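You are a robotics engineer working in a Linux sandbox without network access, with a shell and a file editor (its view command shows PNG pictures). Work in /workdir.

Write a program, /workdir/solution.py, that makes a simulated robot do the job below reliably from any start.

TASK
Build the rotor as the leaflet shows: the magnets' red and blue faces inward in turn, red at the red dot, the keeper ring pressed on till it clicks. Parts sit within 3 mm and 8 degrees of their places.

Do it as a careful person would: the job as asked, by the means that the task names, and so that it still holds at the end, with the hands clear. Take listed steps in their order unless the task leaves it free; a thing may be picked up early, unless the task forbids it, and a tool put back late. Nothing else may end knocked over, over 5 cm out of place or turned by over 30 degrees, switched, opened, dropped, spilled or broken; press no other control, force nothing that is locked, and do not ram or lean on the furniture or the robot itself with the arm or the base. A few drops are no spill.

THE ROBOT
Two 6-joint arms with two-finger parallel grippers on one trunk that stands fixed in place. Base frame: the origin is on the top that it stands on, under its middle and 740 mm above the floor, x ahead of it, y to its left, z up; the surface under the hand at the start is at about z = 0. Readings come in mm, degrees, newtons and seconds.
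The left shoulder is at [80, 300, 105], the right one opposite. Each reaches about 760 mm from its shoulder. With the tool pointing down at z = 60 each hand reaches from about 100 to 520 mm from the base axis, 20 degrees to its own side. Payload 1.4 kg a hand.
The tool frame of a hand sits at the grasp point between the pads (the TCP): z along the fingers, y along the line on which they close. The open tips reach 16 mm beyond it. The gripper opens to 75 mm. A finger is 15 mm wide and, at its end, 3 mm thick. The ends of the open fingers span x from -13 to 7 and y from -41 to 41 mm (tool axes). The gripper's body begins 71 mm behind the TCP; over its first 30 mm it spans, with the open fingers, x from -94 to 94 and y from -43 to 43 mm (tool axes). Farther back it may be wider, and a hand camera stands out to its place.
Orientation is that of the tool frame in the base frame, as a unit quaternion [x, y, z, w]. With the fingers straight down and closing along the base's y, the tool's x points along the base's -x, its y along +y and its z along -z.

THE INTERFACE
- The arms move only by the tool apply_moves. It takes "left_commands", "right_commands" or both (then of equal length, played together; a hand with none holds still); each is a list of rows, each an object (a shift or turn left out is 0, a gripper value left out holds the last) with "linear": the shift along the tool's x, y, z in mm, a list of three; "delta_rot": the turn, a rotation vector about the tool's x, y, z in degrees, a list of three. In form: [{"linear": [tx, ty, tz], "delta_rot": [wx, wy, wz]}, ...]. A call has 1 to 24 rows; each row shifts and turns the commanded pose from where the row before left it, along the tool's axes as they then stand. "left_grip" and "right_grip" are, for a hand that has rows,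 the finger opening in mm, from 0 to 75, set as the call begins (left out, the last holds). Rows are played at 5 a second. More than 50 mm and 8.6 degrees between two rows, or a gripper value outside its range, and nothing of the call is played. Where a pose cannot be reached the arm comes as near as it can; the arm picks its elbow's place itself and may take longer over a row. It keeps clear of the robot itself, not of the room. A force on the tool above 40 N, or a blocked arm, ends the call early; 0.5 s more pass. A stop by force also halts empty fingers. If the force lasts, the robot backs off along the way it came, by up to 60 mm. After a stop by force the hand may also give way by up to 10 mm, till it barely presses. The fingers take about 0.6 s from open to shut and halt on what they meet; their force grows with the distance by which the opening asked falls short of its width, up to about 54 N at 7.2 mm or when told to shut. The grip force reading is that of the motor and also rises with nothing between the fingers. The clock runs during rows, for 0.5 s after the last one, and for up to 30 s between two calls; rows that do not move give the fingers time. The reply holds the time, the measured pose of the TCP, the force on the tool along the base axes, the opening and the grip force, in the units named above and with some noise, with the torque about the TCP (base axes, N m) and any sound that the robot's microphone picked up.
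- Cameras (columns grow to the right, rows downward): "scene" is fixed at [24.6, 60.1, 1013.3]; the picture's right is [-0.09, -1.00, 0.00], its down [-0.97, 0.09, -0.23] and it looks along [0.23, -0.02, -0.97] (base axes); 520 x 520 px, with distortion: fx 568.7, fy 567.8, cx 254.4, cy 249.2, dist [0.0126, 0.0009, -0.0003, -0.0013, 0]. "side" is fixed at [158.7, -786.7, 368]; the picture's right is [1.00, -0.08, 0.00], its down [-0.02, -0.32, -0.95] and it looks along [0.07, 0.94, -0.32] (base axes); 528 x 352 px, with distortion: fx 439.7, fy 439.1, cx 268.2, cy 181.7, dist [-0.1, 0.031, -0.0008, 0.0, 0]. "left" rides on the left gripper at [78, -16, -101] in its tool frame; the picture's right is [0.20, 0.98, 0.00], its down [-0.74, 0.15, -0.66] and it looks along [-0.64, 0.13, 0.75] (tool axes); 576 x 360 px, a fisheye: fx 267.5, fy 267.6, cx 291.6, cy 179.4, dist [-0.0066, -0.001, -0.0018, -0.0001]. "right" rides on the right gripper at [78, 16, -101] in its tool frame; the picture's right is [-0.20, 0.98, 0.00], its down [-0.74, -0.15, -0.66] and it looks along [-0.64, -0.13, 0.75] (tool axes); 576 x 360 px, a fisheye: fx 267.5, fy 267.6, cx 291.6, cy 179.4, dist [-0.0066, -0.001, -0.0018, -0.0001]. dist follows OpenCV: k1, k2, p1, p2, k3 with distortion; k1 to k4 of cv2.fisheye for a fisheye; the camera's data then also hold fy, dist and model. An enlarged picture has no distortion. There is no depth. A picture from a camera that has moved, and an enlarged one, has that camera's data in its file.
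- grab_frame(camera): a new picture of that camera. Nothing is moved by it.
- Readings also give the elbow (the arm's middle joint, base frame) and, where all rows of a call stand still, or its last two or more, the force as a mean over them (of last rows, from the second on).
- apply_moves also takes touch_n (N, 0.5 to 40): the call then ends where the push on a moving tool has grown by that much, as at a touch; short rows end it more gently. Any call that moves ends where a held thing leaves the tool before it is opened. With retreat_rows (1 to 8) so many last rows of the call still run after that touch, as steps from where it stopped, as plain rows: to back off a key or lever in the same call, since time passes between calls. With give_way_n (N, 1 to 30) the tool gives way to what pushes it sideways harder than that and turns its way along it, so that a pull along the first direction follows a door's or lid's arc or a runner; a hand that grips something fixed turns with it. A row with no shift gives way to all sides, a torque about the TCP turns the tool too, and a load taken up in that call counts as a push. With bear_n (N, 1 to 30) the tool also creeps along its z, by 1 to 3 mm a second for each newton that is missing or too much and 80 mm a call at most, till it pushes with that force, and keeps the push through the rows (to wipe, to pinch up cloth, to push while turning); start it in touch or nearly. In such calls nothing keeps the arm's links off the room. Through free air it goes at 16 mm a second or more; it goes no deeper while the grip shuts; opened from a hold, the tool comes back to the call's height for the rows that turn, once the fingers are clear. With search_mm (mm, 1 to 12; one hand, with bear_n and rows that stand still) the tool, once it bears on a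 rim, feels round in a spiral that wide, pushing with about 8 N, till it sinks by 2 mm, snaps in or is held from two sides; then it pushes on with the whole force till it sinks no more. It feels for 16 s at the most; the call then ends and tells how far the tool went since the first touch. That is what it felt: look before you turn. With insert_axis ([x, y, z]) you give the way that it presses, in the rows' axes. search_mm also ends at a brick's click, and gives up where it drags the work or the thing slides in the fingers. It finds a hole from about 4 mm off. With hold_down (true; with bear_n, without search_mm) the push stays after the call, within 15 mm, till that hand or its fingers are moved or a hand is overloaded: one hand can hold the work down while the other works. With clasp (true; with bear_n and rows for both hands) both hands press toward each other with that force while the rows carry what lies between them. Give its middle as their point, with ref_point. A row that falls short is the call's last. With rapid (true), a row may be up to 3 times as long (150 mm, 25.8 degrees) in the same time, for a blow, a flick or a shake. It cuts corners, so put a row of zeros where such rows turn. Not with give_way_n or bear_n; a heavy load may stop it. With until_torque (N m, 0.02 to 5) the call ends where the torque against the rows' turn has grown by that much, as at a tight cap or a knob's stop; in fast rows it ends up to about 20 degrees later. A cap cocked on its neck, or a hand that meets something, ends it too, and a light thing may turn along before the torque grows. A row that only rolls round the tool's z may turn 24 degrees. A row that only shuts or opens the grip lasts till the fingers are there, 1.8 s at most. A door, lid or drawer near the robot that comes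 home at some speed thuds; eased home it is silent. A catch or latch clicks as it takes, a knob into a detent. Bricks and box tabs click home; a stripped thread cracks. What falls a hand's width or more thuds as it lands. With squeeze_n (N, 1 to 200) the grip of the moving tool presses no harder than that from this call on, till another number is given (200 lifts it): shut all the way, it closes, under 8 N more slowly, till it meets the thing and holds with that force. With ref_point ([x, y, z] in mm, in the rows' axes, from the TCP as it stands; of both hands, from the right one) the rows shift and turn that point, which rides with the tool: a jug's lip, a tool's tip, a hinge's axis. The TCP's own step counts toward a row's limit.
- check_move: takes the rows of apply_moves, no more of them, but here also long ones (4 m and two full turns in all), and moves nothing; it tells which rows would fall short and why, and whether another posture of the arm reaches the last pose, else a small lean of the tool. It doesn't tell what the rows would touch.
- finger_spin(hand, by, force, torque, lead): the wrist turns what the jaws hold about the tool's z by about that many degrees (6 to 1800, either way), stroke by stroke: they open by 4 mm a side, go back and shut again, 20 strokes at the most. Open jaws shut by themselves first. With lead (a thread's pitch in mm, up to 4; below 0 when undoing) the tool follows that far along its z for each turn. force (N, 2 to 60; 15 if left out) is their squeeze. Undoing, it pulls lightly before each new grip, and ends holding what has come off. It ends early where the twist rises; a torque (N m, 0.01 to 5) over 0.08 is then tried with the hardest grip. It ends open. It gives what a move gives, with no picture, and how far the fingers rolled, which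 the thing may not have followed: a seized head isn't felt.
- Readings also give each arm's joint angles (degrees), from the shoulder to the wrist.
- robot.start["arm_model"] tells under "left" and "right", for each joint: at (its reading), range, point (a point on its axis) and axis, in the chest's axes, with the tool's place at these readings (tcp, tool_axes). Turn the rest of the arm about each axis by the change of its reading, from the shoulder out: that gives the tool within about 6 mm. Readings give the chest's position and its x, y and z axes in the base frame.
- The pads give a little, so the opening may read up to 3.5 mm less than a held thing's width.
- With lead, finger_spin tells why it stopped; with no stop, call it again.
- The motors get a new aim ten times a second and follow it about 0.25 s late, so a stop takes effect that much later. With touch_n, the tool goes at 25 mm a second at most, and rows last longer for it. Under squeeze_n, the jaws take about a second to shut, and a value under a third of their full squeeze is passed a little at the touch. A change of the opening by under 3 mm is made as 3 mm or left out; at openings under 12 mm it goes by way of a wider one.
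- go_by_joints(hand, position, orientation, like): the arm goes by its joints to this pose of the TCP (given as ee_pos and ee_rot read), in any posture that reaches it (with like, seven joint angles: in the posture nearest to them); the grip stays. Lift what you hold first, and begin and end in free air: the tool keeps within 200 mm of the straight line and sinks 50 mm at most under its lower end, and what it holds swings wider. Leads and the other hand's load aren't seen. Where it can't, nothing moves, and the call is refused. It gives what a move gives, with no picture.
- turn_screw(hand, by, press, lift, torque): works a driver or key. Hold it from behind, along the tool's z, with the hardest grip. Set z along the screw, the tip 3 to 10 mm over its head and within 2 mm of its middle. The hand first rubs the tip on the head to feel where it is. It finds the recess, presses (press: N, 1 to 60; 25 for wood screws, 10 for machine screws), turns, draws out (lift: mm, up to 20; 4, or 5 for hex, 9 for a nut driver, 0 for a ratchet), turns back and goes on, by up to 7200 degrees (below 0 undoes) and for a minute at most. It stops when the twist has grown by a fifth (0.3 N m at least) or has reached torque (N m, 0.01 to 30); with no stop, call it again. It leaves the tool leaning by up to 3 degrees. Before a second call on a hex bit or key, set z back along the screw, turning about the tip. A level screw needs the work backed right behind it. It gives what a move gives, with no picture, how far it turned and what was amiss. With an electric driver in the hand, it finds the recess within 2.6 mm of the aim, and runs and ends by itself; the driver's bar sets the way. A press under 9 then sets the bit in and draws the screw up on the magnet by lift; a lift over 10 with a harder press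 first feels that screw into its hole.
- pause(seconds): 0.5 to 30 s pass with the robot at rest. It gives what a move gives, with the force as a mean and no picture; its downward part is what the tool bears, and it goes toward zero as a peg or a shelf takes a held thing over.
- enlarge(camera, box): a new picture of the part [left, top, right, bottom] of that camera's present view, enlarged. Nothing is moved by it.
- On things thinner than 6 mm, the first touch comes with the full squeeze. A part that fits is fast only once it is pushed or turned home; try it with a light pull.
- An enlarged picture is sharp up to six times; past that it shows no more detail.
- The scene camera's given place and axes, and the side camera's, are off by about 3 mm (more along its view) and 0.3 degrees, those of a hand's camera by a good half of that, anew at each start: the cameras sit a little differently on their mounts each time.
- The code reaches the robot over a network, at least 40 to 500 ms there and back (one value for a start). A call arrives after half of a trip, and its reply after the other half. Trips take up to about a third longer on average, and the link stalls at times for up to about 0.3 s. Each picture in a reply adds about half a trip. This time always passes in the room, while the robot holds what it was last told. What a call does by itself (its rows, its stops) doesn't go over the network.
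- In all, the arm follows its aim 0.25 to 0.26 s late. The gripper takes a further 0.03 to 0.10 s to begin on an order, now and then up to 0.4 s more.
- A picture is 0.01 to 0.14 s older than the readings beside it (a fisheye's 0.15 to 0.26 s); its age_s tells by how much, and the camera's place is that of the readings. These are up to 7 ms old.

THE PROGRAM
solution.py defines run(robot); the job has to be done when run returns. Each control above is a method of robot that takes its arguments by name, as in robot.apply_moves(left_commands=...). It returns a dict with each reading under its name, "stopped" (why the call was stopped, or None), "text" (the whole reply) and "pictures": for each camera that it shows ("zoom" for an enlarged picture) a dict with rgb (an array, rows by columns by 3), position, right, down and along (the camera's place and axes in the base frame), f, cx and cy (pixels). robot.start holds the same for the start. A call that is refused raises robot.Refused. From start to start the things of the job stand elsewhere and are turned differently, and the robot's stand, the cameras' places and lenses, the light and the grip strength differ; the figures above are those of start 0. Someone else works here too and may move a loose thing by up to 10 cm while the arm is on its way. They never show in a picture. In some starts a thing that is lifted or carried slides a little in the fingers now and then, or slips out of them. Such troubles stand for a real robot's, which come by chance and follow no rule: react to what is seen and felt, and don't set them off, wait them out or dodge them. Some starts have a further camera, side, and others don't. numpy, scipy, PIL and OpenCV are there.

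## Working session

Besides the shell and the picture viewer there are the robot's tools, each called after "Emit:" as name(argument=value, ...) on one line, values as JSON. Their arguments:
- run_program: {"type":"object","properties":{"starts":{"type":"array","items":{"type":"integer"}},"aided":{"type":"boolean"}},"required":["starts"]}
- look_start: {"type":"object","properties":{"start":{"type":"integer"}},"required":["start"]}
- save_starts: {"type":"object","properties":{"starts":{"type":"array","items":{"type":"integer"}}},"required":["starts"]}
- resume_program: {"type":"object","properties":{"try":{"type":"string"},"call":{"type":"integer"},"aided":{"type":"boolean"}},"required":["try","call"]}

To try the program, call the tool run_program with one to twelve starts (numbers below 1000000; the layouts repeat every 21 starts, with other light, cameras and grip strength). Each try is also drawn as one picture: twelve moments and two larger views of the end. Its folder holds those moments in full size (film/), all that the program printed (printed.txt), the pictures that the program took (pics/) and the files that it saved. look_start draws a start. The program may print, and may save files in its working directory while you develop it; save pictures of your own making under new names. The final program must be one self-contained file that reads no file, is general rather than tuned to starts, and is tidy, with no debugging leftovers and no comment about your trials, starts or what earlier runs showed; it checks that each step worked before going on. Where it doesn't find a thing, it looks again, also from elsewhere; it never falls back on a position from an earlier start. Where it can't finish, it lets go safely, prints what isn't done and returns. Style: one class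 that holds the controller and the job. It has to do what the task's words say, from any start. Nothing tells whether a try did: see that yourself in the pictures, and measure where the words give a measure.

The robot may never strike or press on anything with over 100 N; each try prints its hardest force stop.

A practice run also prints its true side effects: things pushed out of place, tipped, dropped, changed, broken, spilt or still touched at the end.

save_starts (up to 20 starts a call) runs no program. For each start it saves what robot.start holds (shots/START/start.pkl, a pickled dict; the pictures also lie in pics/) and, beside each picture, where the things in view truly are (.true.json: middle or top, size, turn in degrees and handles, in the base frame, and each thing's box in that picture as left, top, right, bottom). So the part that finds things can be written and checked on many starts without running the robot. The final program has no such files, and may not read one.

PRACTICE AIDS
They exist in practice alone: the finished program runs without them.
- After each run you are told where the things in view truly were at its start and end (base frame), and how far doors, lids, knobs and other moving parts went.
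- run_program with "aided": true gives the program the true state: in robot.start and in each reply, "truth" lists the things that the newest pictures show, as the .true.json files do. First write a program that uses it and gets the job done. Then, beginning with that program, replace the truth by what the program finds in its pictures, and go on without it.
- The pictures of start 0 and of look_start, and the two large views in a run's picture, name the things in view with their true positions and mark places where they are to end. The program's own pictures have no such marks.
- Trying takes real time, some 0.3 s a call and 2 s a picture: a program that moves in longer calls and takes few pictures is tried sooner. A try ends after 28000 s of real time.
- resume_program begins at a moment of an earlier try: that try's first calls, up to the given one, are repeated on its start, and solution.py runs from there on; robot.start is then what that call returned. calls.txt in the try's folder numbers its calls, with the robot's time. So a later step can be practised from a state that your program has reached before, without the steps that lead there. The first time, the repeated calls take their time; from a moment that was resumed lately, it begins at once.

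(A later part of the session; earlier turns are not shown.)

```bash
cd /workdir; ls; ls dev runs; wc -l dev/*.py; cat dev/build.py; cat dev/p1_head.py
```

```text
dev
pics
runs
shots
solution.py
start0
dev:
an1.py
base.py
build.py
cam.py
m.png
mont.py
off.py
p1_head.py
p2_vision.py
p3_motion.py
p4_job.py
p5_dbg.py
plot.py
t_col.py
t_fing.py
t_scene.py
vis.py

runs:
002_start1
003_start0
004_start10
005_start10
006_start1
006_start10
007_start1
007_start10
008_start0
008_start5
009_start0
   40 dev/an1.py
   50 dev/base.py
    7 dev/build.py
   38 dev/cam.py
   14 dev/mont.py
   18 dev/off.py
   84 dev/p1_head.py
  274 dev/p2_vision.py
  219 dev/p3_motion.py
   65 dev/p4_job.py
   36 dev/p5_dbg.py
   14 dev/plot.py
   22 dev/t_col.py
   30 dev/t_fing.py
   18 dev/t_scene.py
   99 dev/vis.py
 1028 total
import sys,re
final='final' in sys.argv
job=[a for a in sys.argv[1:] if a.endswith('.py')] or ['dev/p4_job.py']
parts=['dev/p1_head.py','dev/p3_motion.py','dev/p2_vision.py']+job+([] if final else ['dev/p5_dbg.py'])
s=''.join(open(p).read() for p in parts)+'\ndef run(robot):\n    RotorBuilder(robot).run()\n'
if final: s=''.join(l for l in s.splitlines(True) if '#DBG' not in l)
open('solution.py','w').write(s); compile(s,'solution.py','exec')
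"""Builds the ten-pole rotor: steel ring on the jig, ten magnets in turn, keeper pressed on.

The arms' readings are off by millimetres and degrees, so every grasp and every
insertion is steered by the hand's camera: the edges of the known parts are fitted
in its picture, which gives the hand's true pose beside them.
Lengths are in mm and angles in degrees.
"""
from types import SimpleNamespace

import cv2
import numpy as np
from scipy.ndimage import gaussian_filter1d
from scipy.spatial.transform import Rotation
import pickle, time  #DBG

HANDS = ('left', 'right')
SIDE = {'left': 1, 'right': -1}
JOINTS = [0, 1, 3, 4, 5, 6]
FRICTION = np.array([0.3, 0.9, 0.45, 0.55, 0.55, 0.45])  # how far each joint trails its aim
UP = np.array([0.0, 0.0, 1.0])
TIP = np.array([-3.0, 0.0, 16.0])  # middle of the fingertips in the tool frame

# The parts. Radii of the ten-sided hub are measured to its flats.
PLATE_HALF, PLATE_TOP = 80.0, 8.0
HUB_TOP, HUB_TOP_R, HUB_SHOULDER, HUB_R = 24.0, 41.0, 20.5, 44.2
DOT_AT, DOT_R = 31.3, 6.5
RING_IN, RING_OUT, RING_FLANGE, RING_HEIGHT, FLANGE_HEIGHT = 51.5, 56.5, 63.0, 30.0, 3.0
RING_TOP = PLATE_TOP + RING_HEIGHT
KEEPER_IN, KEEPER_OUT, KEEPER_HEIGHT = 45.0, 61.0, 12.0
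RACK_HALF, RACK_THICK, SLOTS, SLOT_Z = (20.0, 112.0), 3.5, (-80, -40, 0, 40, 80), 20.0
MAGNET_HALF = np.array([2.5, 12.0, 15.0])  # its x points out of the red face
POCKET_R, POLES = 47.4, 10

# Colour changes met on crossing an edge outward, and the colour classes of pixels.
TO_DARK = np.full(3, -1 / 3)
TO_GREEN = np.array([-1.0, 1.0, 0.0])
OFF_BLUE = np.array([0.0, 1.0, -1.0])
OFF_YELLOW = np.array([-0.6, 0.0, 0.6])
BLUE_TO_RED = np.array([0.7, 0.0, -0.7])
GREEN, WHITE, RED, BLUE, WOOD, YELLOW = np.eye(6)


class Unfinished(Exception):
    """A step failed for good."""


def rot(vector):
    return Rotation.from_rotvec(vector, degrees=True).as_matrix()


def rotvec(matrix):
    return Rotation.from_matrix(matrix).as_rotvec(degrees=True)


def turn(yaw):
    return rot(UP * yaw)


def down(yaw):
    """Tool axes with the fingers down, closing along the heading yaw + 90."""
    return turn(yaw) @ np.diag([-1.0, 1.0, -1.0])


def heading(vector):
    return np.degrees(np.arctan2(vector[1], vector[0]))


def wrap(angle):
    return (angle + 180) % 360 - 180


def frame(p, R):
    T = np.eye(4)
    T[:3, :3], T[:3, 3] = R, p
    return T


def carry(T, points):
    return np.asarray(points) @ T[:3, :3].T + T[:3, 3]


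inv, norm = np.linalg.inv, np.linalg.norm
```

```bash
cd /workdir; cat dev/p3_motion.py
```

```text
class RotorBuilder:
    """The controller of both arms and the job."""

    def __init__(self, robot):
        self.robot = robot
        self.arms = {hand: self.make_arm(hand, robot.start) for hand in HANDS}
        self.note(robot.start)
        for arm in self.arms.values():
            arm.aim = arm.read
        self.jig = None
        self.racks = []
        self.ring_on = False
        self.filled = set()

    # ------------------------------------------------------------------ arms

    def make_arm(self, hand, start):
        model, chest = start['arm_model'][hand], np.array(start['chest position'])
        axes = np.array(model['axis'])[JOINTS]
        tool = frame(model['tcp'] + chest, Rotation.from_matrix(np.array(model['tool_axes']).T).as_matrix())
        read = frame(start[hand + '_ee_pos'], tool[:3, :3])
        return SimpleNamespace(
            name=hand, side=SIDE[hand], tool=tool, at=np.array(model['at'])[JOINTS],
            limits=np.array(model['range'])[JOINTS], points=np.array(model['point'])[JOINTS] + chest,
            axes=axes / norm(axes, axis=1, keepdims=True),
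            mount=inv(read) @ self.camera_frame(start['pictures'][hand]), mount_shift=np.zeros(3),
            offset=np.zeros(6),  # true joint angles less the read ones
            offsets={},  # the same as last measured at each fixed part
            bias=np.zeros(6),  # what the aim needs beyond friction, as for a load
            adrift=False)  # whether a stop has left the aim uncertain

    @staticmethod
    def forward(arm, q):
        """The tool's frame and the Jacobian at these joint angles."""
        T, axes, points = np.eye(4), [], []
        for axis, point, angle in zip(arm.axes, arm.points, q - arm.at):
            axes.append(T[:3, :3] @ axis)
            points.append(carry(T, point))
            R = rot(axis * angle)
            T = T @ frame(point - R @ point, R)
        T = T @ arm.tool
        return T, np.c_[np.radians(np.cross(axes, T[:3, 3] - points)), axes].T

    def inverse(self, arm, target, q):
        q = np.array(q, float)
        for _ in range(40):
            T, J = self.forward(arm, q)
            error = np.r_[target[:3, 3] - T[:3, 3], rotvec(target[:3, :3] @ T[:3, :3].T)]
            if abs(error).max() < 1e-3:
                break
            step = np.linalg.lstsq(J, error, rcond=None)[0]
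            q[:5] += step[:5] * min(1, 15 / (abs(step[:5]).max() + 1e-9))
            q[5] += step[5]
        q[5] = wrap(q[5])
        return q

    def margin(self, arm, target):
        """How far the joints stay from their ends with the tool at target."""
        q = self.inverse(arm, target, arm.at)
        if norm(self.forward(arm, q)[0][:3, 3] - target[:3, 3]) > 1:
            return -180.0
        q = q - arm.offset
        return min((q - arm.limits[:, 0]).min(), (arm.limits[:, 1] - q).min())

    def note(self, reply):
        self.reply = reply
        for hand, arm in self.arms.items():
            arm.read = frame(reply[hand + '_ee_pos'], Rotation.from_quat(reply[hand + '_ee_rot']).as_matrix())
            arm.q = self.inverse(arm, arm.read, np.array(reply[hand + '_joint angles'])[JOINTS])
            arm.width = reply[hand + '_gripper_width']

    def pose(self, arm):
        """Where the tool truly is, as far as known."""
        return self.forward(arm, arm.q + arm.offset)[0]

    def play(self, aims, grip=None, **options):
        """Sends the hands named in aims through those frames. False if the robot stopped them."""
        for first in range(0, len(next(iter(aims.values()))), 24):
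            call = dict(options)
            for hand, frames in aims.items():
                arm, rows = self.arms[hand], []
                for T in frames[first:first + 24]:
                    step, arm.aim = inv(arm.aim) @ T, T
                    rows.append({'linear': step[:3, 3].tolist(), 'delta_rot': rotvec(step[:3, :3]).tolist()})
                call[hand + '_commands'] = rows
                if grip is not None:
                    call[hand + '_grip'] = float(grip)
            self.note(self.robot.apply_moves(**call))
            self.dbg_call(aims, grip)  #DBG
            if self.reply['stopped'] or 'bear_n' in options:
                for hand in aims:
                    self.arms[hand].aim, self.arms[hand].adrift = self.arms[hand].read, True
            if self.reply['stopped']:
                return False
        return True

    def route(self, arm, target, step):
        """Aims that lead the tool straight to target, each ahead by the friction of the joints that move."""
        q0 = arm.q + arm.offset
        q1 = self.inverse(arm, target, q0)
        p0, p1 = self.pose(arm)[:3, 3], target[:3, 3]
        swing = abs(q1[5] - q0[5]) + abs(q1[0] - q0[0]) + norm(q1[1:4].sum() - q0[1:4].sum()) + abs(q1[4] - q0[4])
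        count = int(np.ceil(max(norm(p1 - p0) / step, swing / 6.5, 1)))
        aims, q, lead = [], q0, np.zeros(6)
        for share in np.arange(1, count + 1) / count:
            R = self.forward(arm, q0 + (q1 - q0) * share)[0][:3, :3]
            ahead = self.inverse(arm, frame(p0 + (p1 - p0) * share, R), q)
            lead = np.clip(lead + (ahead - q) / 0.15, -1, 1)
            q = ahead
            aims.append(self.forward(arm, q - arm.offset + arm.bias + lead * FRICTION)[0])
        return self.shorten(arm.aim, aims + aims[-1:])

    @staticmethod
    def shorten(before, aims):
        """Splits steps that are too long for one row."""
        result = []
        for T in aims:
            step = inv(before) @ T
            shift, swing = step[:3, 3], rotvec(step[:3, :3])
            count = int(max(norm(shift) / 48, norm(swing) / 8.3)) + 1
            result += [before @ frame(shift * k / count, rot(swing * k / count)) for k in range(1, count + 1)]
            before = T
        return result

    def move(self, arm, target, step=35.0, grip=None):
        return self.play({arm.name: self.route(arm, target, step)}, grip)

    def settle(self, arm, target, within=0.8, tries=5, step=10.0):
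        """Moves in free air till the tool is that near target (twice that in height)."""
        for attempt in range(tries + 1):
            miss = self.pose(arm)[:3, 3] - target[:3, 3]
            if attempt == tries or norm(miss * [1, 1, 0.5]) < within:
                break
            self.move(arm, target, step)
            short = self.inverse(arm, target, arm.q) - arm.q - arm.offset
            arm.bias = np.clip(arm.bias + 0.4 * np.clip(short, -1, 1), -2.5, 2.5)
        self.log('settle', attempt, miss, 'bias', arm.bias)  #DBG
        return norm(miss)

    def set_grip(self, arm, width, rows=4, **options):
        self.play({arm.name: [arm.aim] * rows}, width, **options)
        return arm.width

    def rise(self, arm, height, step=12.0, grip=None):
        """Straight up till the TCP is at that height."""
        target = self.pose(arm)
        target[2, 3] = max(height, target[2, 3])
        return self.move(arm, target, step, grip)

    def regain_aim(self, arm):
        """After a stop, in free air: gives the arm an aim that is known exactly."""
        if arm.adrift:
            try:
                self.note(self.robot.go_by_joints(
                    hand=arm.name, position=arm.read[:3, 3].tolist(), like=self.reply[arm.name + '_joint angles'],
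                    orientation=Rotation.from_matrix(arm.read[:3, :3]).as_quat().tolist()))
            except self.robot.Refused:
                return
            arm.adrift = False

    def park(self, *arms):
        """Takes the hands out to the sides, clear of the work and of the overhead view."""
        routes = {}
        for arm in arms:
            spot = np.array([250.0, arm.side * 520.0, 150.0])
            routes[arm.name] = self.route(arm, frame(spot, down(arm.side * 45)), 42.0)
        longest = max(map(len, routes.values()))
        self.play({hand: aims + aims[-1:] * (longest - len(aims)) for hand, aims in routes.items()})

    def look(self, arm, points=None):
        """The hand camera's view with the gripper masked out; enlarged round the points if given."""
        to_true = self.pose(arm) @ frame(arm.mount_shift, np.eye(3)) @ inv(arm.read)
        if points is None:
            picture = self.robot.grab_frame(camera=arm.name)['pictures'][arm.name]
        else:
            lens = self.robot.start['pictures'][arm.name]
            box = self.box_round(lens, to_true @ arm.read @ arm.mount, points)
            picture = self.robot.enlarge(camera=arm.name, box=box)['pictures']['zoom']
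        view = self.make_view(picture, to_true @ self.camera_frame(picture))
        for body in self.gripper_bodies(arm.width):
            self.cover(view, carry(self.pose(arm), body))
        self.dbg_look(arm, view)  #DBG
        return view

    def box_round(self, lens, pose, points):
        uv = self.project(lens, carry(inv(pose), points))
        height, width = lens['rgb'].shape[:2]
        middle, half = (uv.min(0) + uv.max(0)) / 2, max(np.ptp(uv, axis=0).max() / 2 + 8, 45)
        low = np.clip(middle - half, 0, [width - 40, height - 40])
        high = np.clip(middle + half, low + 40, [width, height])
        return [int(v) for v in (*low, *high)]

    def look_down(self, points=None):
        """The overhead camera's view; enlarged round the points if given."""
        if points is None:
            picture = self.robot.grab_frame(camera='scene')['pictures']['scene']
        else:
            lens = self.robot.start['pictures']['scene']
            box = self.box_round(lens, self.camera_frame(lens), points)
            picture = self.robot.enlarge(camera='scene', box=box)['pictures']['zoom']
        view = self.make_view(picture, self.camera_frame(picture))
        self.dbg_look(None, view)  #DBG
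        return view

    @staticmethod
    def gripper_bodies(width):
        """Convex bodies in the tool frame that hold the fingers and the gripper's front."""
        sections = [(6, -13, 17.5, 4), (11, -18, -3, 8), (30, -32, -62, 38)]  # front, back, z, thickness
        bodies = [[(x, side * (width / 2 + y), z) for front, back, z, thick in pair
                   for x in (front, back) for y in (-0.3, thick)]
                  for side in (1, -1) for pair in (sections[:2], sections[1:])]
        return bodies + [[(x, y, z) for x in (-30, 36) for y in (-95, -45, 0, 45, 95) for z in (-58, -90)]]

    def register(self, arm, place, seen):
        """Corrects the arm's joint offsets, given that the part at place was seen at seen."""
        true = place @ inv(seen) @ self.pose(arm)
        self.log('register', true[:3, 3] - self.pose(arm)[:3, 3], rotvec(true[:3, :3] @ self.pose(arm)[:3, :3].T))  #DBG
        arm.offset = self.inverse(arm, true, arm.q) - arm.q
```

```bash
cd /workdir; cat dev/p2_vision.py
```

```text
    # ------------------------------------------------------------------ pictures

    @staticmethod
    def camera_frame(picture):
        axes = np.array([picture['right'], picture['down'], picture['along']]).T
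        return frame(picture['position'], Rotation.from_matrix(axes).as_matrix())

    @staticmethod
    def project(lens, points):
        """Pixels of points given in the camera's frame."""
        x, y, z = np.moveaxis(points, -1, 0)
        if lens.get('model') == 'fisheye':
            r = np.hypot(x, y) + 1e-9
            angle = np.arctan2(r, z)
            scale = angle * np.polyval([*lens['dist'][::-1], 1], angle ** 2) / r
            a, b = x * scale, y * scale
        else:
            a, b = np.clip([x, y] / np.maximum(z, 1e-3), -4, 4)
            if lens.get('dist') is not None:
                k1, k2, p1, p2, k3 = lens['dist']
                r2 = a * a + b * b
                scale = np.polyval([k3, k2, k1, 1], r2)
                a, b = (a * scale + 2 * p1 * a * b + p2 * (r2 + 2 * a * a),
                        b * scale + 2 * p2 * a * b + p1 * (r2 + 2 * b * b))
        return np.stack([lens['cx'] + lens['f'] * a, lens['cy'] + lens.get('fy', lens['f']) * b], -1)

    @staticmethod
    def sample(image, pixels):
        """The image at the given pixels; zero outside it."""
        flat = pixels.reshape(-1, 2).astype(np.float32)
        grid = np.pad(flat, ((0, 1024 - len(flat) % 1024), (0, 0))).reshape(-1, 1024, 2)
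        values = cv2.remap(image, grid, None, cv2.INTER_LINEAR).reshape((-1,) + image.shape[2:])
        return values[:len(flat)].reshape(pixels.shape[:-1] + image.shape[2:])

    def make_view(self, picture, pose):
        """A picture with its camera's pose, its colour classes (-1 to 1) and a mask of usable pixels."""
        rgb = np.asarray(picture['rgb'], np.float32)
        r, g, b = np.moveaxis(cv2.GaussianBlur(rgb, (0, 0), 0.7), -1, 0)
        level = (r + g + b) / 3 + 10
        low, high = np.minimum(np.minimum(r, g), b), np.maximum(np.maximum(r, g), b)
        rg, gb = (r - g) / level, (g - b) / level
        classes = np.dstack([
            (-rg - 0.2) / 0.1,
            np.minimum((low - 110) / 30, (0.3 - (high - low) / level) / 0.1),
            (np.minimum(rg, rg + gb) - 0.45) / 0.15,
            (np.minimum(-gb, -rg - gb) - 0.3) / 0.12,
            np.min([(rg - 0.02) / 0.05, (0.45 - rg) / 0.1, (gb - 0.08) / 0.06, (0.36 - gb) / 0.07], axis=0),
            np.minimum((gb - 0.36) / 0.07, (rg + 0.12) / 0.08)])
        clear = np.zeros(rgb.shape[:2], np.float32)
        clear[4:-4, 4:-4] = 1
        return SimpleNamespace(lens=picture, rgb=rgb, classes=np.clip(classes, -1, 1), clear=clear, pose=pose)

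    def pixels(self, view, points):
        return self.project(view.lens, carry(inv(view.pose), points))

    def cover(self, view, points):
        """Masks out the convex body with these corners."""
        outline = cv2.convexHull(np.round(self.pixels(view, points)).astype(np.int32))
        cv2.fillConvexPoly(view.clear, outline, 0)

    def match(self, view, template, around, reach, yaws=(0,), step=2.0):
        """Slides a colour template over the table. Gives the best score and that frame."""
        points, weights = template
        n = int(reach / step)
        pad = int(np.hypot(*points[:, :2].T).max() / step) + 2
        axis = np.arange(-n - pad, n + pad + 1) * step
        layers = {}
        for z in np.unique(points[:, 2]):
            grid = np.stack(np.meshgrid(around[0] + axis, around[1] + axis, [z], indexing='ij'), -1)[:, :, 0]
            uv = self.pixels(view, grid)
            clear = self.sample(view.clear, uv)
            layers[z] = clear, [clear * self.sample(c.copy(), uv) for c in np.moveaxis(view.classes, -1, 0)]
        best = (-np.inf, None)
        for yaw in yaws:
            total, seen = np.zeros((2, 2 * n + 1, 2 * n + 1), np.float32)
            cells = np.round(points @ turn(yaw).T / step).astype(int) + pad
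            for (i, j, _), z, weight in zip(cells, points[:, 2], weights):
                window = np.s_[i:i + 2 * n + 1, j:j + 2 * n + 1]
                for k in np.flatnonzero(weight):
                    total += np.float32(weight[k]) * layers[z][1][k][window]
                seen += np.float32(abs(weight).sum()) * layers[z][0][window]
            score = total / np.maximum(seen, 0.55 * abs(weights).sum())
            i, j = np.unravel_index(score.argmax(), score.shape)
            if score[i, j] > best[0]:
                best = (score[i, j], frame([around[0] + (i - n) * step, around[1] + (j - n) * step, 0], turn(yaw)))
        return best

    def find_edges(self, view, local, edges, reach):
        """Seeks each model edge across itself, within reach pixels. local: the model in the camera's frame."""
        uv, along, out = (self.project(view.lens, carry(local, edges[:, :3] + 0.3 * shift))
                          for shift in (0, edges[:, 3:6], edges[:, 6:9]))
        along = (along - uv) / (norm(along - uv, axis=1, keepdims=True) + 1e-9)
        across = along[:, ::-1] * [-1, 1]
        across *= np.where(np.sum(across * (out - uv), 1) < 0, -1, 1)[:, None]
        steps = np.arange(-reach - 2, reach + 2.1, 0.5)
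        scan = uv[:, None] + across[:, None] * steps[:, None]
        profile = np.mean([self.sample(view.rgb, scan + k * along[:, None]) for k in (-1, 0, 1)], axis=0)
        slope = 2 * gaussian_filter1d(np.einsum('nsc,nc->ns', profile, edges[:, 9:]), 1.6, order=1, mode='nearest')
        before, here, after, steps = slope[:, :-2], slope[:, 1:-1], slope[:, 2:], steps[1:-1]
        peak = (here >= before) & (here > after) & (here > 3) & (abs(steps) <= reach)
        peak &= self.sample(view.clear, scan[:, 1:-1]) > 0.5
        best = np.where(peak, here * np.exp(-(steps / reach) ** 2), 0).argmax(1)
        at = np.arange(len(uv)), best
        fine = 0.25 * (before[at] - after[at]) / np.minimum(before[at] - 2 * here[at] + after[at], -1e-6)
        seen = self.sample(view.clear, uv) > 0.5
        return uv + across * (steps[best] + fine)[:, None], across, seen, seen & peak[at]

    def fit(self, view, model, place, sigma, reach, start=None, pivot=None):
        """Fits a part's edges. place is its expected frame, sigma how far it may be from that along
        and about its own axes (turning about pivot), reach how far the search begins (mm).
        Gives its frame as the view sees it and the share of its visible edges that were found."""
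        pivot = frame(np.zeros(3) if pivot is None else carry(inv(place), pivot), np.eye(3))
        base, back, sigma = inv(view.pose) @ place @ pivot, inv(pivot), np.asarray(sigma, float)

        def local(x):
            return base @ frame(x[:3], rot(x[3:])) @ back

        def misses(x):
            return np.sum((self.project(view.lens, carry(local(x), points)) - found) * across, 1)

        first = back @ inv(place) @ (place if start is None else start) @ pivot
        x = np.r_[first[:3, 3], rotvec(first[:3, :3])]
        widest = reach * view.lens['f'] / norm(local(x)[:3, 3])
        for scan in np.geomspace(max(widest, 3), 2, 7):
            edges = model(inv(local(x))[:3, 3])
            found, across, seen, hit = self.find_edges(view, local(x), edges, scan)
            points, found, across = edges[hit, :3], found[hit], across[hit]
            spread = max(0.6, scan / 3.5)
            for _ in range(3):
                miss = misses(x)
                J = np.array([misses(x + 1e-3 * d) - miss for d in np.eye(6)]).T * 1e3
                weight = 1 / ((1 + (miss / spread) ** 2) * 4 * spread) ** 2
                x -= np.linalg.solve(J.T @ (J * weight[:, None]) + np.diag(sigma ** -2),
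                                     J.T @ (weight * miss) + x / sigma ** 2)
        quality = np.sum(abs(misses(x)) < 1.2) / max(seen.sum(), 0.25 * len(edges))
        self.dbg_fit(view, local(x), edges, seen, hit, misses(x), x, quality)  #DBG
        return view.pose @ local(x), quality

    # ------------------------------------------------------------------ models of the parts

    @staticmethod
    def circle(radius, z, count):
        angles = np.linspace(0, 2 * np.pi, count, endpoint=False)
        return np.c_[radius * np.cos(angles), radius * np.sin(angles), np.full(count, z)]

    @staticmethod
    def line_edge(middle, half, out, colour, step=2.0):
        """Edge rows (point, tangent, outward, colour change) from middle - half to middle + half."""
        half = np.asarray(half, float)
        spots = np.linspace(-1, 1, max(2, int(2 * norm(half) / step) + 1))[:, None]
        return np.c_[middle + spots * half, np.tile(np.r_[half / norm(half), out, colour], (len(spots), 1))]

    def round_edge(self, radius, z, sense, colour, step=2.5):
        """Edge rows of a circle whose outward is away from its axis (sense 1) or toward it (-1)."""
        points = self.circle(radius, z, int(2 * np.pi * radius / step))
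        radial = points * [1, 1, 0] / radius
        return np.c_[points, np.cross(UP, radial), sense * radial, np.tile(colour, (len(points), 1))]

    def slab_edges(self, half, top, eye, colour):
        """The outline of a slab on the table."""
        edges = []
        for k in range(4):
            out, along = turn(90 * k).T[:2]
            middle = out * half[k % 2] + UP * (0 if eye @ out > half[k % 2] else top)
            edges.append(self.line_edge(middle, along * (half[1 - k % 2] - 3), out, colour, 3.0))
        return np.vstack(edges)

    @staticmethod
    def radius_at(points, eye, z):
        """How far from the axis the sight lines to these points pass the height z."""
        share = (z - points[:, 2]) / (eye[2] - points[:, 2])
        return norm((points + (eye - points) * share[:, None])[:, :2], axis=1)

    def jig_edges(self, eye):
        hub = [self.round_edge(DOT_R, HUB_TOP, 1, 0.7 * TO_GREEN, 1.2) + np.r_[DOT_AT, np.zeros(11)]]
        for k in range(POLES):
            out, along = turn(36 * k).T[:2]
            top, shoulder = out * HUB_TOP_R + UP * HUB_TOP, out * HUB_R + UP * HUB_SHOULDER
            chamfer = np.cross(shoulder - eye, top - eye) @ along / norm(top - eye)
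            if not 0 < chamfer < 1.8:
                hub.append(self.line_edge(top, along * 10, out, TO_DARK))
            if chamfer > 0 and eye @ out < HUB_R - 5 and k not in self.filled:
                hub.append(self.line_edge(shoulder, along * 9, out, TO_DARK))
        hub, plate = np.vstack(hub), self.slab_edges((PLATE_HALF, PLATE_HALF), PLATE_TOP - 1, eye, TO_GREEN)
        if self.ring_on:
            hub = hub[self.radius_at(hub[:, :3], eye, RING_TOP + 3) < (43 if self.filled else 50)]
            plate = plate[self.radius_at(plate[:, :3], eye, RING_TOP + 3) > KEEPER_OUT + 1]
        return np.vstack([hub, plate])

    def magnet_edges(self, eye):
        """The outline of a magnet and the line where its two colours meet."""
        edges = []
        for a in range(3):
            b, c = (a + 1) % 3, (a + 2) % 3
            for sb, sc in ((1, 1), (1, -1), (-1, 1), (-1, -1)):
                faces = [sb * np.eye(3)[b], sc * np.eye(3)[c]]
                corner = sum(faces) * MAGNET_HALF
                shown = [(eye - corner) @ face > 0 for face in faces]
                if shown[0] == shown[1]:
                    continue
                out = np.cross(np.eye(3)[a], corner - eye)
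                out *= np.sign(out @ corner) / norm(out)
                if a == 0:
                    edges += [self.line_edge(corner + [x, 0, 0], [0.6, 0, 0], out, colour, 0.4)
                              for x, colour in ((1.3, TO_GREEN), (-1.3, OFF_BLUE))]
                else:
                    edges.append(self.line_edge(corner, np.eye(3)[a] * (MAGNET_HALF[a] - 1.5), out,
                                                TO_GREEN if corner[0] > 0 else OFF_BLUE))
        for a, b in ((1, 2), (2, 1)):
            if abs(eye[a]) > MAGNET_HALF[a]:
                edges.append(self.line_edge(np.eye(3)[a] * np.sign(eye[a]) * MAGNET_HALF[a],
                                            np.eye(3)[b] * (MAGNET_HALF[b] - 1.5), [1, 0, 0], BLUE_TO_RED))
        return np.vstack(edges)

    def placed_edges(self, model, place, eye):
        """A model's edges when it stands at the frame place."""
        edges, R = model(carry(inv(place), eye)), place[:3, :3]
        return np.c_[carry(place, edges[:, :3]), edges[:, 3:6] @ R.T, edges[:, 6:9] @ R.T, edges[:, 9:]]

    def rack_edges(self, rack, eye):
        edges = [self.slab_edges(RACK_HALF, RACK_THICK, eye, TO_GREEN)]
        for slot, red in rack.magnets.items():
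            magnet = self.placed_edges(self.magnet_edges, self.slot_frame(slot, red), eye)
            edges.append(magnet[magnet[:, 2] > SLOT_Z + 6])
        return np.vstack(edges)

    @staticmethod
    def slot_frame(slot, red):
        """A magnet's frame in its rack; red is the sign of the rack's x that its red face looks to."""
        return frame([0, slot, SLOT_Z], turn(0 if red > 0 else 180))

    def ring_edges(self, eye):
        """The steel ring: the edges where grey steel meets the table or its mirror image."""
        rim_in = self.round_edge(RING_IN + 0.4, RING_HEIGHT, -1, TO_GREEN)
        rim_out = self.round_edge(RING_OUT - 0.2, RING_HEIGHT, 1, TO_GREEN)
        flange = self.round_edge(RING_FLANGE, FLANGE_HEIGHT / 2, 1, TO_GREEN)
        rim_out = rim_out[self.radius_at(rim_out[:, :3], eye, FLANGE_HEIGHT) > RING_FLANGE + 1]
        flange = flange[self.radius_at(flange[:, :3], eye, RING_HEIGHT) > RING_OUT + 1.5]
        return np.vstack([rim_in, rim_out, flange])

    def keeper_edges(self, eye):
        """The keeper's outline, outside and in."""
        edges = []
        for radius, sense, low in ((KEEPER_OUT, 1, 0.0), (KEEPER_IN, -1, KEEPER_HEIGHT - 4)):
            edge = self.round_edge(radius, KEEPER_HEIGHT, sense, OFF_YELLOW)
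            edge[np.sum((eye - edge[:, :3]) * edge[:, 6:9], 1) > 0, 2] = low
            edges.append(edge)
        return np.vstack(edges)

    def template(self, name):
        """Points of a part and of its surround, each with the colour classes expected there."""
        ring = self.circle
        if name == 'jig':
            square = ring(1, 0, 40) / abs(ring(1, 0, 40)).max(1, keepdims=True)
            parts = [(ring(28, HUB_TOP, 20), WHITE), (ring(37, HUB_TOP, 40), WHITE),
                     (ring(3.5, HUB_TOP, 16) + [DOT_AT, 0, 0], RED), (ring(66, PLATE_TOP, 40), -(GREEN + WHITE) / 2),
                     (square * 75 + UP * PLATE_TOP, -GREEN), (square * 86, GREEN)]
        elif name == 'rack':
            def row(x):
                return np.c_[np.full(28, x), np.linspace(-108, 108, 28), np.full(28, 2.0)]
            end = np.c_[np.linspace(-16, 16, 12), np.zeros(12), np.full(12, 2.0)]
            parts = [(row(x), WOOD - GREEN) for x in (-17, -13, 13, 17)] + [(row(x), GREEN) for x in (-24, 24)]
            parts += [(end + [0, y, 0], 2 * GREEN) for y in (-121, -116, 116, 121)]
            parts += [(end + [0, y, 0], WOOD - GREEN) for y in (-109, 109)]
        elif name == 'ring':
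            parts = [(ring(54, RING_HEIGHT, 72), -2 * GREEN), (ring(60, FLANGE_HEIGHT, 48), -GREEN),
                     (ring(22, 0, 24), GREEN), (ring(45, RING_HEIGHT, 36), GREEN), (ring(72, FLANGE_HEIGHT, 48), GREEN),
                     (ring(54, FLANGE_HEIGHT, 24), -YELLOW)]
        else:
            parts = [(ring(r, KEEPER_HEIGHT, 48), YELLOW) for r in (48, 53, 58)]
            parts += [(ring(r, KEEPER_HEIGHT / 2, 48), -YELLOW) for r in (38, 68)]
        return (np.vstack([points for points, _ in parts]),
                np.vstack([np.tile(weight, (len(points), 1)) for points, weight in parts]))
```

```bash
cd /workdir; cat dev/p4_job.py dev/p5_dbg.py dev/off.py dev/mont.py; cat dev/t_fing.py
```

```text
    def survey(self):
        self.park(*self.arms.values())
        view = self.look_down()
        score, jig = self.match(view, self.template('jig'), (350, 0), 300, range(0, 360, 10), 3.0)
        view2 = self.look_down(carry(jig, self.circle(100, 0, 8)))
        self.jig, q = self.fit(view2, self.jig_edges, jig, [5, 5, .05, .01, .01, 5], 6)
        for side in (1, -1):
            s, place = self.match(view, self.template('rack'), self.jig[:2, 3] + [-50, side * 230], 160, range(-12, 13, 3))
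            self.racks.append(SimpleNamespace(place=place, magnets={}))
            self.log('rack', s, place[:3, 3])
        s, self.ring = self.match(view, self.template('ring'), (350, 0), 520); self.log('ring', s, self.ring[:3, 3])
        s, self.keeper = self.match(view, self.template('keeper'), (350, 0), 520); self.log('keeper', s, self.keeper[:3, 3])

    def at_tip(self, p, yaw):
        R = down(yaw)
        return frame(np.asarray(p) - R @ TIP, R)

    def see_jig(self, arm, first=False, view=None):
        view = view or self.look(arm)
        start = None
        if first:
            s, start = self.match(view, self.template('jig'), self.jig[:2, 3], 45, heading(self.jig[:, 0]) + np.arange(-8, 9, 4))
        seen, q = self.fit(view, self.jig_edges, self.jig, [20, 20, 20, 6, 6, 6] if first else [4, 4, 4, 1, 1, 1], 8 if first else 4, start, self.pose(arm)[:3, 3])
        self.register(arm, self.jig, seen)
        arm.offsets['jig'] = arm.offset

    def run(self):
        self.survey()
        for arm in (self.arms['right'], self.arms['left']):
            self.look(arm, carry(self.pose(arm), [[0, -42, 16], [0, 42, 16]]))
            self.look(arm, carry(self.pose(arm), [[0, -39, 10]]))
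            self.look(arm, carry(self.pose(arm), [[0, 39, 10]]))
            self.move(arm, self.at_tip(self.jig[:3, 3] + [0, 0, 105], -arm.side * 45), 42)
            self.see_jig(arm, True)
            if arm.side < 0:
                self.move(arm, self.at_tip([300, -330, 100], 0), 42)
                lens = self.robot.start['pictures'].get('side')
                if lens: self.robot.enlarge(camera='side', box=self.box_round(lens, self.camera_frame(lens), carry(self.pose(arm), [[0, 0, 25], [0, 0, -90]]))); self.npic += 1
                self.park(arm)
        arm = self.arms['left']
        yaw = -90
        c = self.ring[:3, 3]; out = turn(yaw)[:, 1] * -1
        self.move(arm, self.at_tip(c + out * 54 + UP * 75, yaw), 42, grip=40)
        for z in (75, 48):
            self.settle(arm, self.at_tip(c + out * 54 + UP * z, yaw), 2)
            view = self.look(arm)
            s, start = self.match(view, self.template('ring'), c, 40); self.log(s, start[:3, 3])
            seen, q = self.fit(view, self.ring_edges, self.ring, [10, 10, 4, .7, .7, .01], 4, start)
            self.register(arm, self.ring, seen)
        self.settle(arm, self.at_tip(c + out * 54 + UP * 42, yaw))
        self.move(arm, self.at_tip(c + out * 54 + UP * 17, yaw), 6)
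        self.set_grip(arm, 0, 6)
        held = inv(self.pose(arm)) @ self.ring
        self.look(arm)
        self.move(arm, self.at_tip(c + out * 54 + UP * 70, yaw), 6)
        view = self.look(arm)
        seen, q = self.fit(view, self.ring_edges, self.pose(arm) @ held, [2, 2, 2, 6, 6, .01], 8, None, carry(self.pose(arm), TIP))
        arm.offset = arm.offsets['jig']
        self.move(arm, self.at_tip(self.jig[:3, 3] + out * 54 + UP * 70, yaw), 25)
        self.look(arm)
        if 'side' in self.robot.start['pictures']:
            lens = self.robot.start['pictures']['side']
            self.robot.enlarge(camera='side', box=self.box_round(lens, self.camera_frame(lens), carry(self.jig, [[-100, 0, 0], [100, 0, 100]]))); self.npic += 1
        self.log(self.robot.pause(seconds=1).get('truth'))

    # DEBUG
    npic = 0
    looks = []

    def log(self, *a):
        np.set_printoptions(suppress=True, precision=1, linewidth=200)
        with open('log.txt', 'a') as f:
            print('[%5.0f p%d]' % (self.reply['time_s'], self.npic), *[('%.2f' % x if isinstance(x, (float, np.floating)) else x) for x in a], file=f)

    def dbg_call(self, aims, grip):
        self.ncall = getattr(self, 'ncall', 0) + 1
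        extra = [l for l in self.reply['text'].split('\n') if not any(l.startswith(k) for k in ('left', 'right', 'chest', 'time_s'))]
        for h in aims:
            a = self.arms[h]; T = self.pose(a)
            self.log('  mv', h[0], len(aims[h]), 'tip', carry(T, TIP), 'tilt', rotvec(T[:3, :3] @ down(heading(-T[:, 0])).T)[:2], 'yaw %.1f' % heading(-T[:, 0]), 'w', a.width, 'F', self.reply[h + '_wrist_force'], self.reply['stopped'] or '', *extra)

    def dbg_look(self, arm, view):
        self.npic += 1
        self.looks.append(dict(n=self.npic, hand=arm and arm.name, lens={k: v for k, v in view.lens.items() if k != 'rgb'}, pose=view.pose, tool=arm and self.pose(arm), width=arm and arm.width,
                               shift=arm and arm.mount_shift, jig=self.jig, racks=pickle.dumps(self.racks), filled=set(self.filled), ring_on=self.ring_on, fits=[], time=self.reply['time_s']))
        pickle.dump(self.looks, open('looks.pkl', 'wb'))

    def dbg_fit(self, view, local, edges, seen, hit, miss, x, quality):
        im = view.rgb.astype(np.uint8)[:, :, ::-1]; s = 2 if view.lens.get('model') else 1.5
        im = cv2.resize(im, None, fx=s, fy=s, interpolation=cv2.INTER_CUBIC)
        m = cv2.resize(view.clear, im.shape[1::-1], interpolation=cv2.INTER_NEAREST).astype(np.uint8)
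        cv2.drawContours(im, cv2.findContours(m, cv2.RETR_LIST, cv2.CHAIN_APPROX_NONE)[0], -1, (128, 128, 128), 1)
        st = seen.astype(int); st[np.flatnonzero(hit)[abs(miss) < 1.2]] = 2
        for u, k in zip(self.project(view.lens, carry(local, edges[:, :3])), st):
            if abs(u).max() < 3000:
                cv2.circle(im, tuple(int(v) for v in np.round((u + .5) * s - .5)), 1, [(255, 160, 0), (255, 0, 255), (0, 255, 255)][k], -1)
        n = len(self.looks[-1]['fits']) if self.looks else 0
        if self.looks: self.looks[-1]['fits'].append((local, x, quality))
        cv2.imwrite('fit_%03d_%d.jpg' % (self.npic, n), im, [cv2.IMWRITE_JPEG_QUALITY, 88])
        self.log('fit', x, 'q', quality, 'n', int(seen.sum()))

import pickle,json,time,sys,glob,os,types
sys.path.insert(0,'/workdir/dev')
from mont import mont
src=''.join(open('/workdir/dev/'+p).read() for p in ('p1_head.py','p3_motion.py','p2_vision.py','p4_job.py','p5_dbg.py'))
exec(src)
np.set_printoptions(suppress=True,precision=2,linewidth=190)
def blank():
    b=RotorBuilder.__new__(RotorBuilder); b.filled=set(); b.ring_on=False; b.reply={'time_s':0}; b.log=lambda *a:None; b.looks=[dict(fits=[])]; return b
def looks(run):
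    L=pickle.load(open(run+'/looks.pkl','rb')); P=[p for p in sorted(glob.glob(run+'/pics/*.png')) if not os.path.basename(p).startswith('000')]
    for l in L: l['png']=P[l['n']-1]
    return {l['n']:l for l in L}
def viewof(b,l):
    lens=dict(l['lens']); lens['rgb']=cv2.imread(l['png'])[:,:,::-1]; v=b.make_view(lens,l['pose'])
    b.jig=l['jig']; b.racks=pickle.loads(l['racks']); b.filled=l['filled']; b.ring_on=l['ring_on']; b.npic=l['n']; b.looks=[dict(fits=[])]
    if l['hand']:
        for body in b.gripper_bodies(l['width']): b.cover(v,carry(l['tool'],body))
    return v
import sys, cv2, numpy as np
def mont(files, out, cols, scale=1.0, labels=None):
    ims=[cv2.imread(f) if isinstance(f,str) else f for f in files]
    ims=[cv2.resize(i,None,fx=scale,fy=scale,interpolation=cv2.INTER_AREA if scale<1 else cv2.INTER_CUBIC) for i in ims]
    h=max(i.shape[0] for i in ims); w=max(i.shape[1] for i in ims)
    rows=(len(ims)+cols-1)//cols
    M=np.zeros((rows*h,cols*w,3),np.uint8)
    for k,i in enumerate(ims):
        r,c=divmod(k,cols); M[r*h:r*h+i.shape[0],c*w:c*w+i.shape[1]]=i
        if labels: cv2.putText(M,str(labels[k]),(c*w+4,r*h+16),0,0.5,(0,255,255),1)
    cv2.imwrite(out,M)
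if __name__=='__main__':
    import os
    mont(sys.argv[4:],sys.argv[1],int(sys.argv[2]),float(sys.argv[3]),[os.path.basename(f) for f in sys.argv[4:]])
exec(open('dev/off.py').read())
from scipy.optimize import least_squares
b=blank()
V=[]
for i in range(20):
    st=pickle.load(open(f'shots/{i}/start.pkl','rb'))
    for h in HANDS:
        arm=b.make_arm(h,st); V.append([b.make_view(st['pictures'][h],arm.mount),np.zeros(3),(i,h)])
print('mounts',np.array([v[0].pose[:3,3] for v in V])[:8])
def edges(g):
    xa,za,xb,zb,xc,xd,td,zd,xe,te,ze,tf,xf=g; E=[]
    for s in (1,-1):
        P=lambda x,t,z:np.array([x,s*(37.5+t),z])
        A,B_,C,D,E_,F=P(xa,0,za),P(xb,0,zb),P(xc,0,-4),P(xd,td,zd),P(xe,te,ze),P(xf,tf,-28)
        for p,q,out,n in ((A,B_,[0,-s,1],8),(B_,C,[0,-s,0],12),(D,E_,[0,s,0],14),(E_,F,[0,s,0],8),(P(xa,.3,za),P(xa,2.2,za),[1,0,1],5)):
            t=np.linspace(.12,.88,n)[:,None]; E.append(np.c_[p+(q-p)*t,np.tile(np.r_[(q-p)/norm(q-p),out,-TO_DARK],(n,1))])
    return np.vstack(E)
g0=g=np.array([4,16,-6.5,16,-22,4,2.7,15,5,6.7,-13,13,6.])
for it,reach in enumerate((6,5,4,3,2,2)):
    M=[]
    for v,t,_ in V:
        f,a,seen,hit=b.find_edges(v,inv(v.pose)@frame(-t,np.eye(3)),edges(g),reach); M.append((f[hit],a[hit],hit))
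    def res(x):
        E=edges(x[:13])[:,:3]; T=x[13:].reshape(-1,3)
        return np.concatenate([((b.pixels(v[0],E[h]-t)-f)*a).sum(1)/.4 for v,t,(f,a,h) in zip(V,T,M)]+[T.ravel()/3,T.mean(0)*20,(x[:13]-g0)/5])
    r=least_squares(res,np.r_[g,np.ravel([v[1] for v in V])],loss='cauchy',f_scale=reach/2,max_nfev=8)
    g=r.x[:13]
    for v,t in zip(V,r.x[13:].reshape(-1,3)): v[1]=t
    print(g,np.median(abs(r.fun))*.4)
T=np.array([v[1] for v in V]); print('tool',T.mean(0),T.std(0)); print('cam',np.array([v[0].pose[:3,:3].T@v[1] for v in V]).std(0)); print(T[:4])
```

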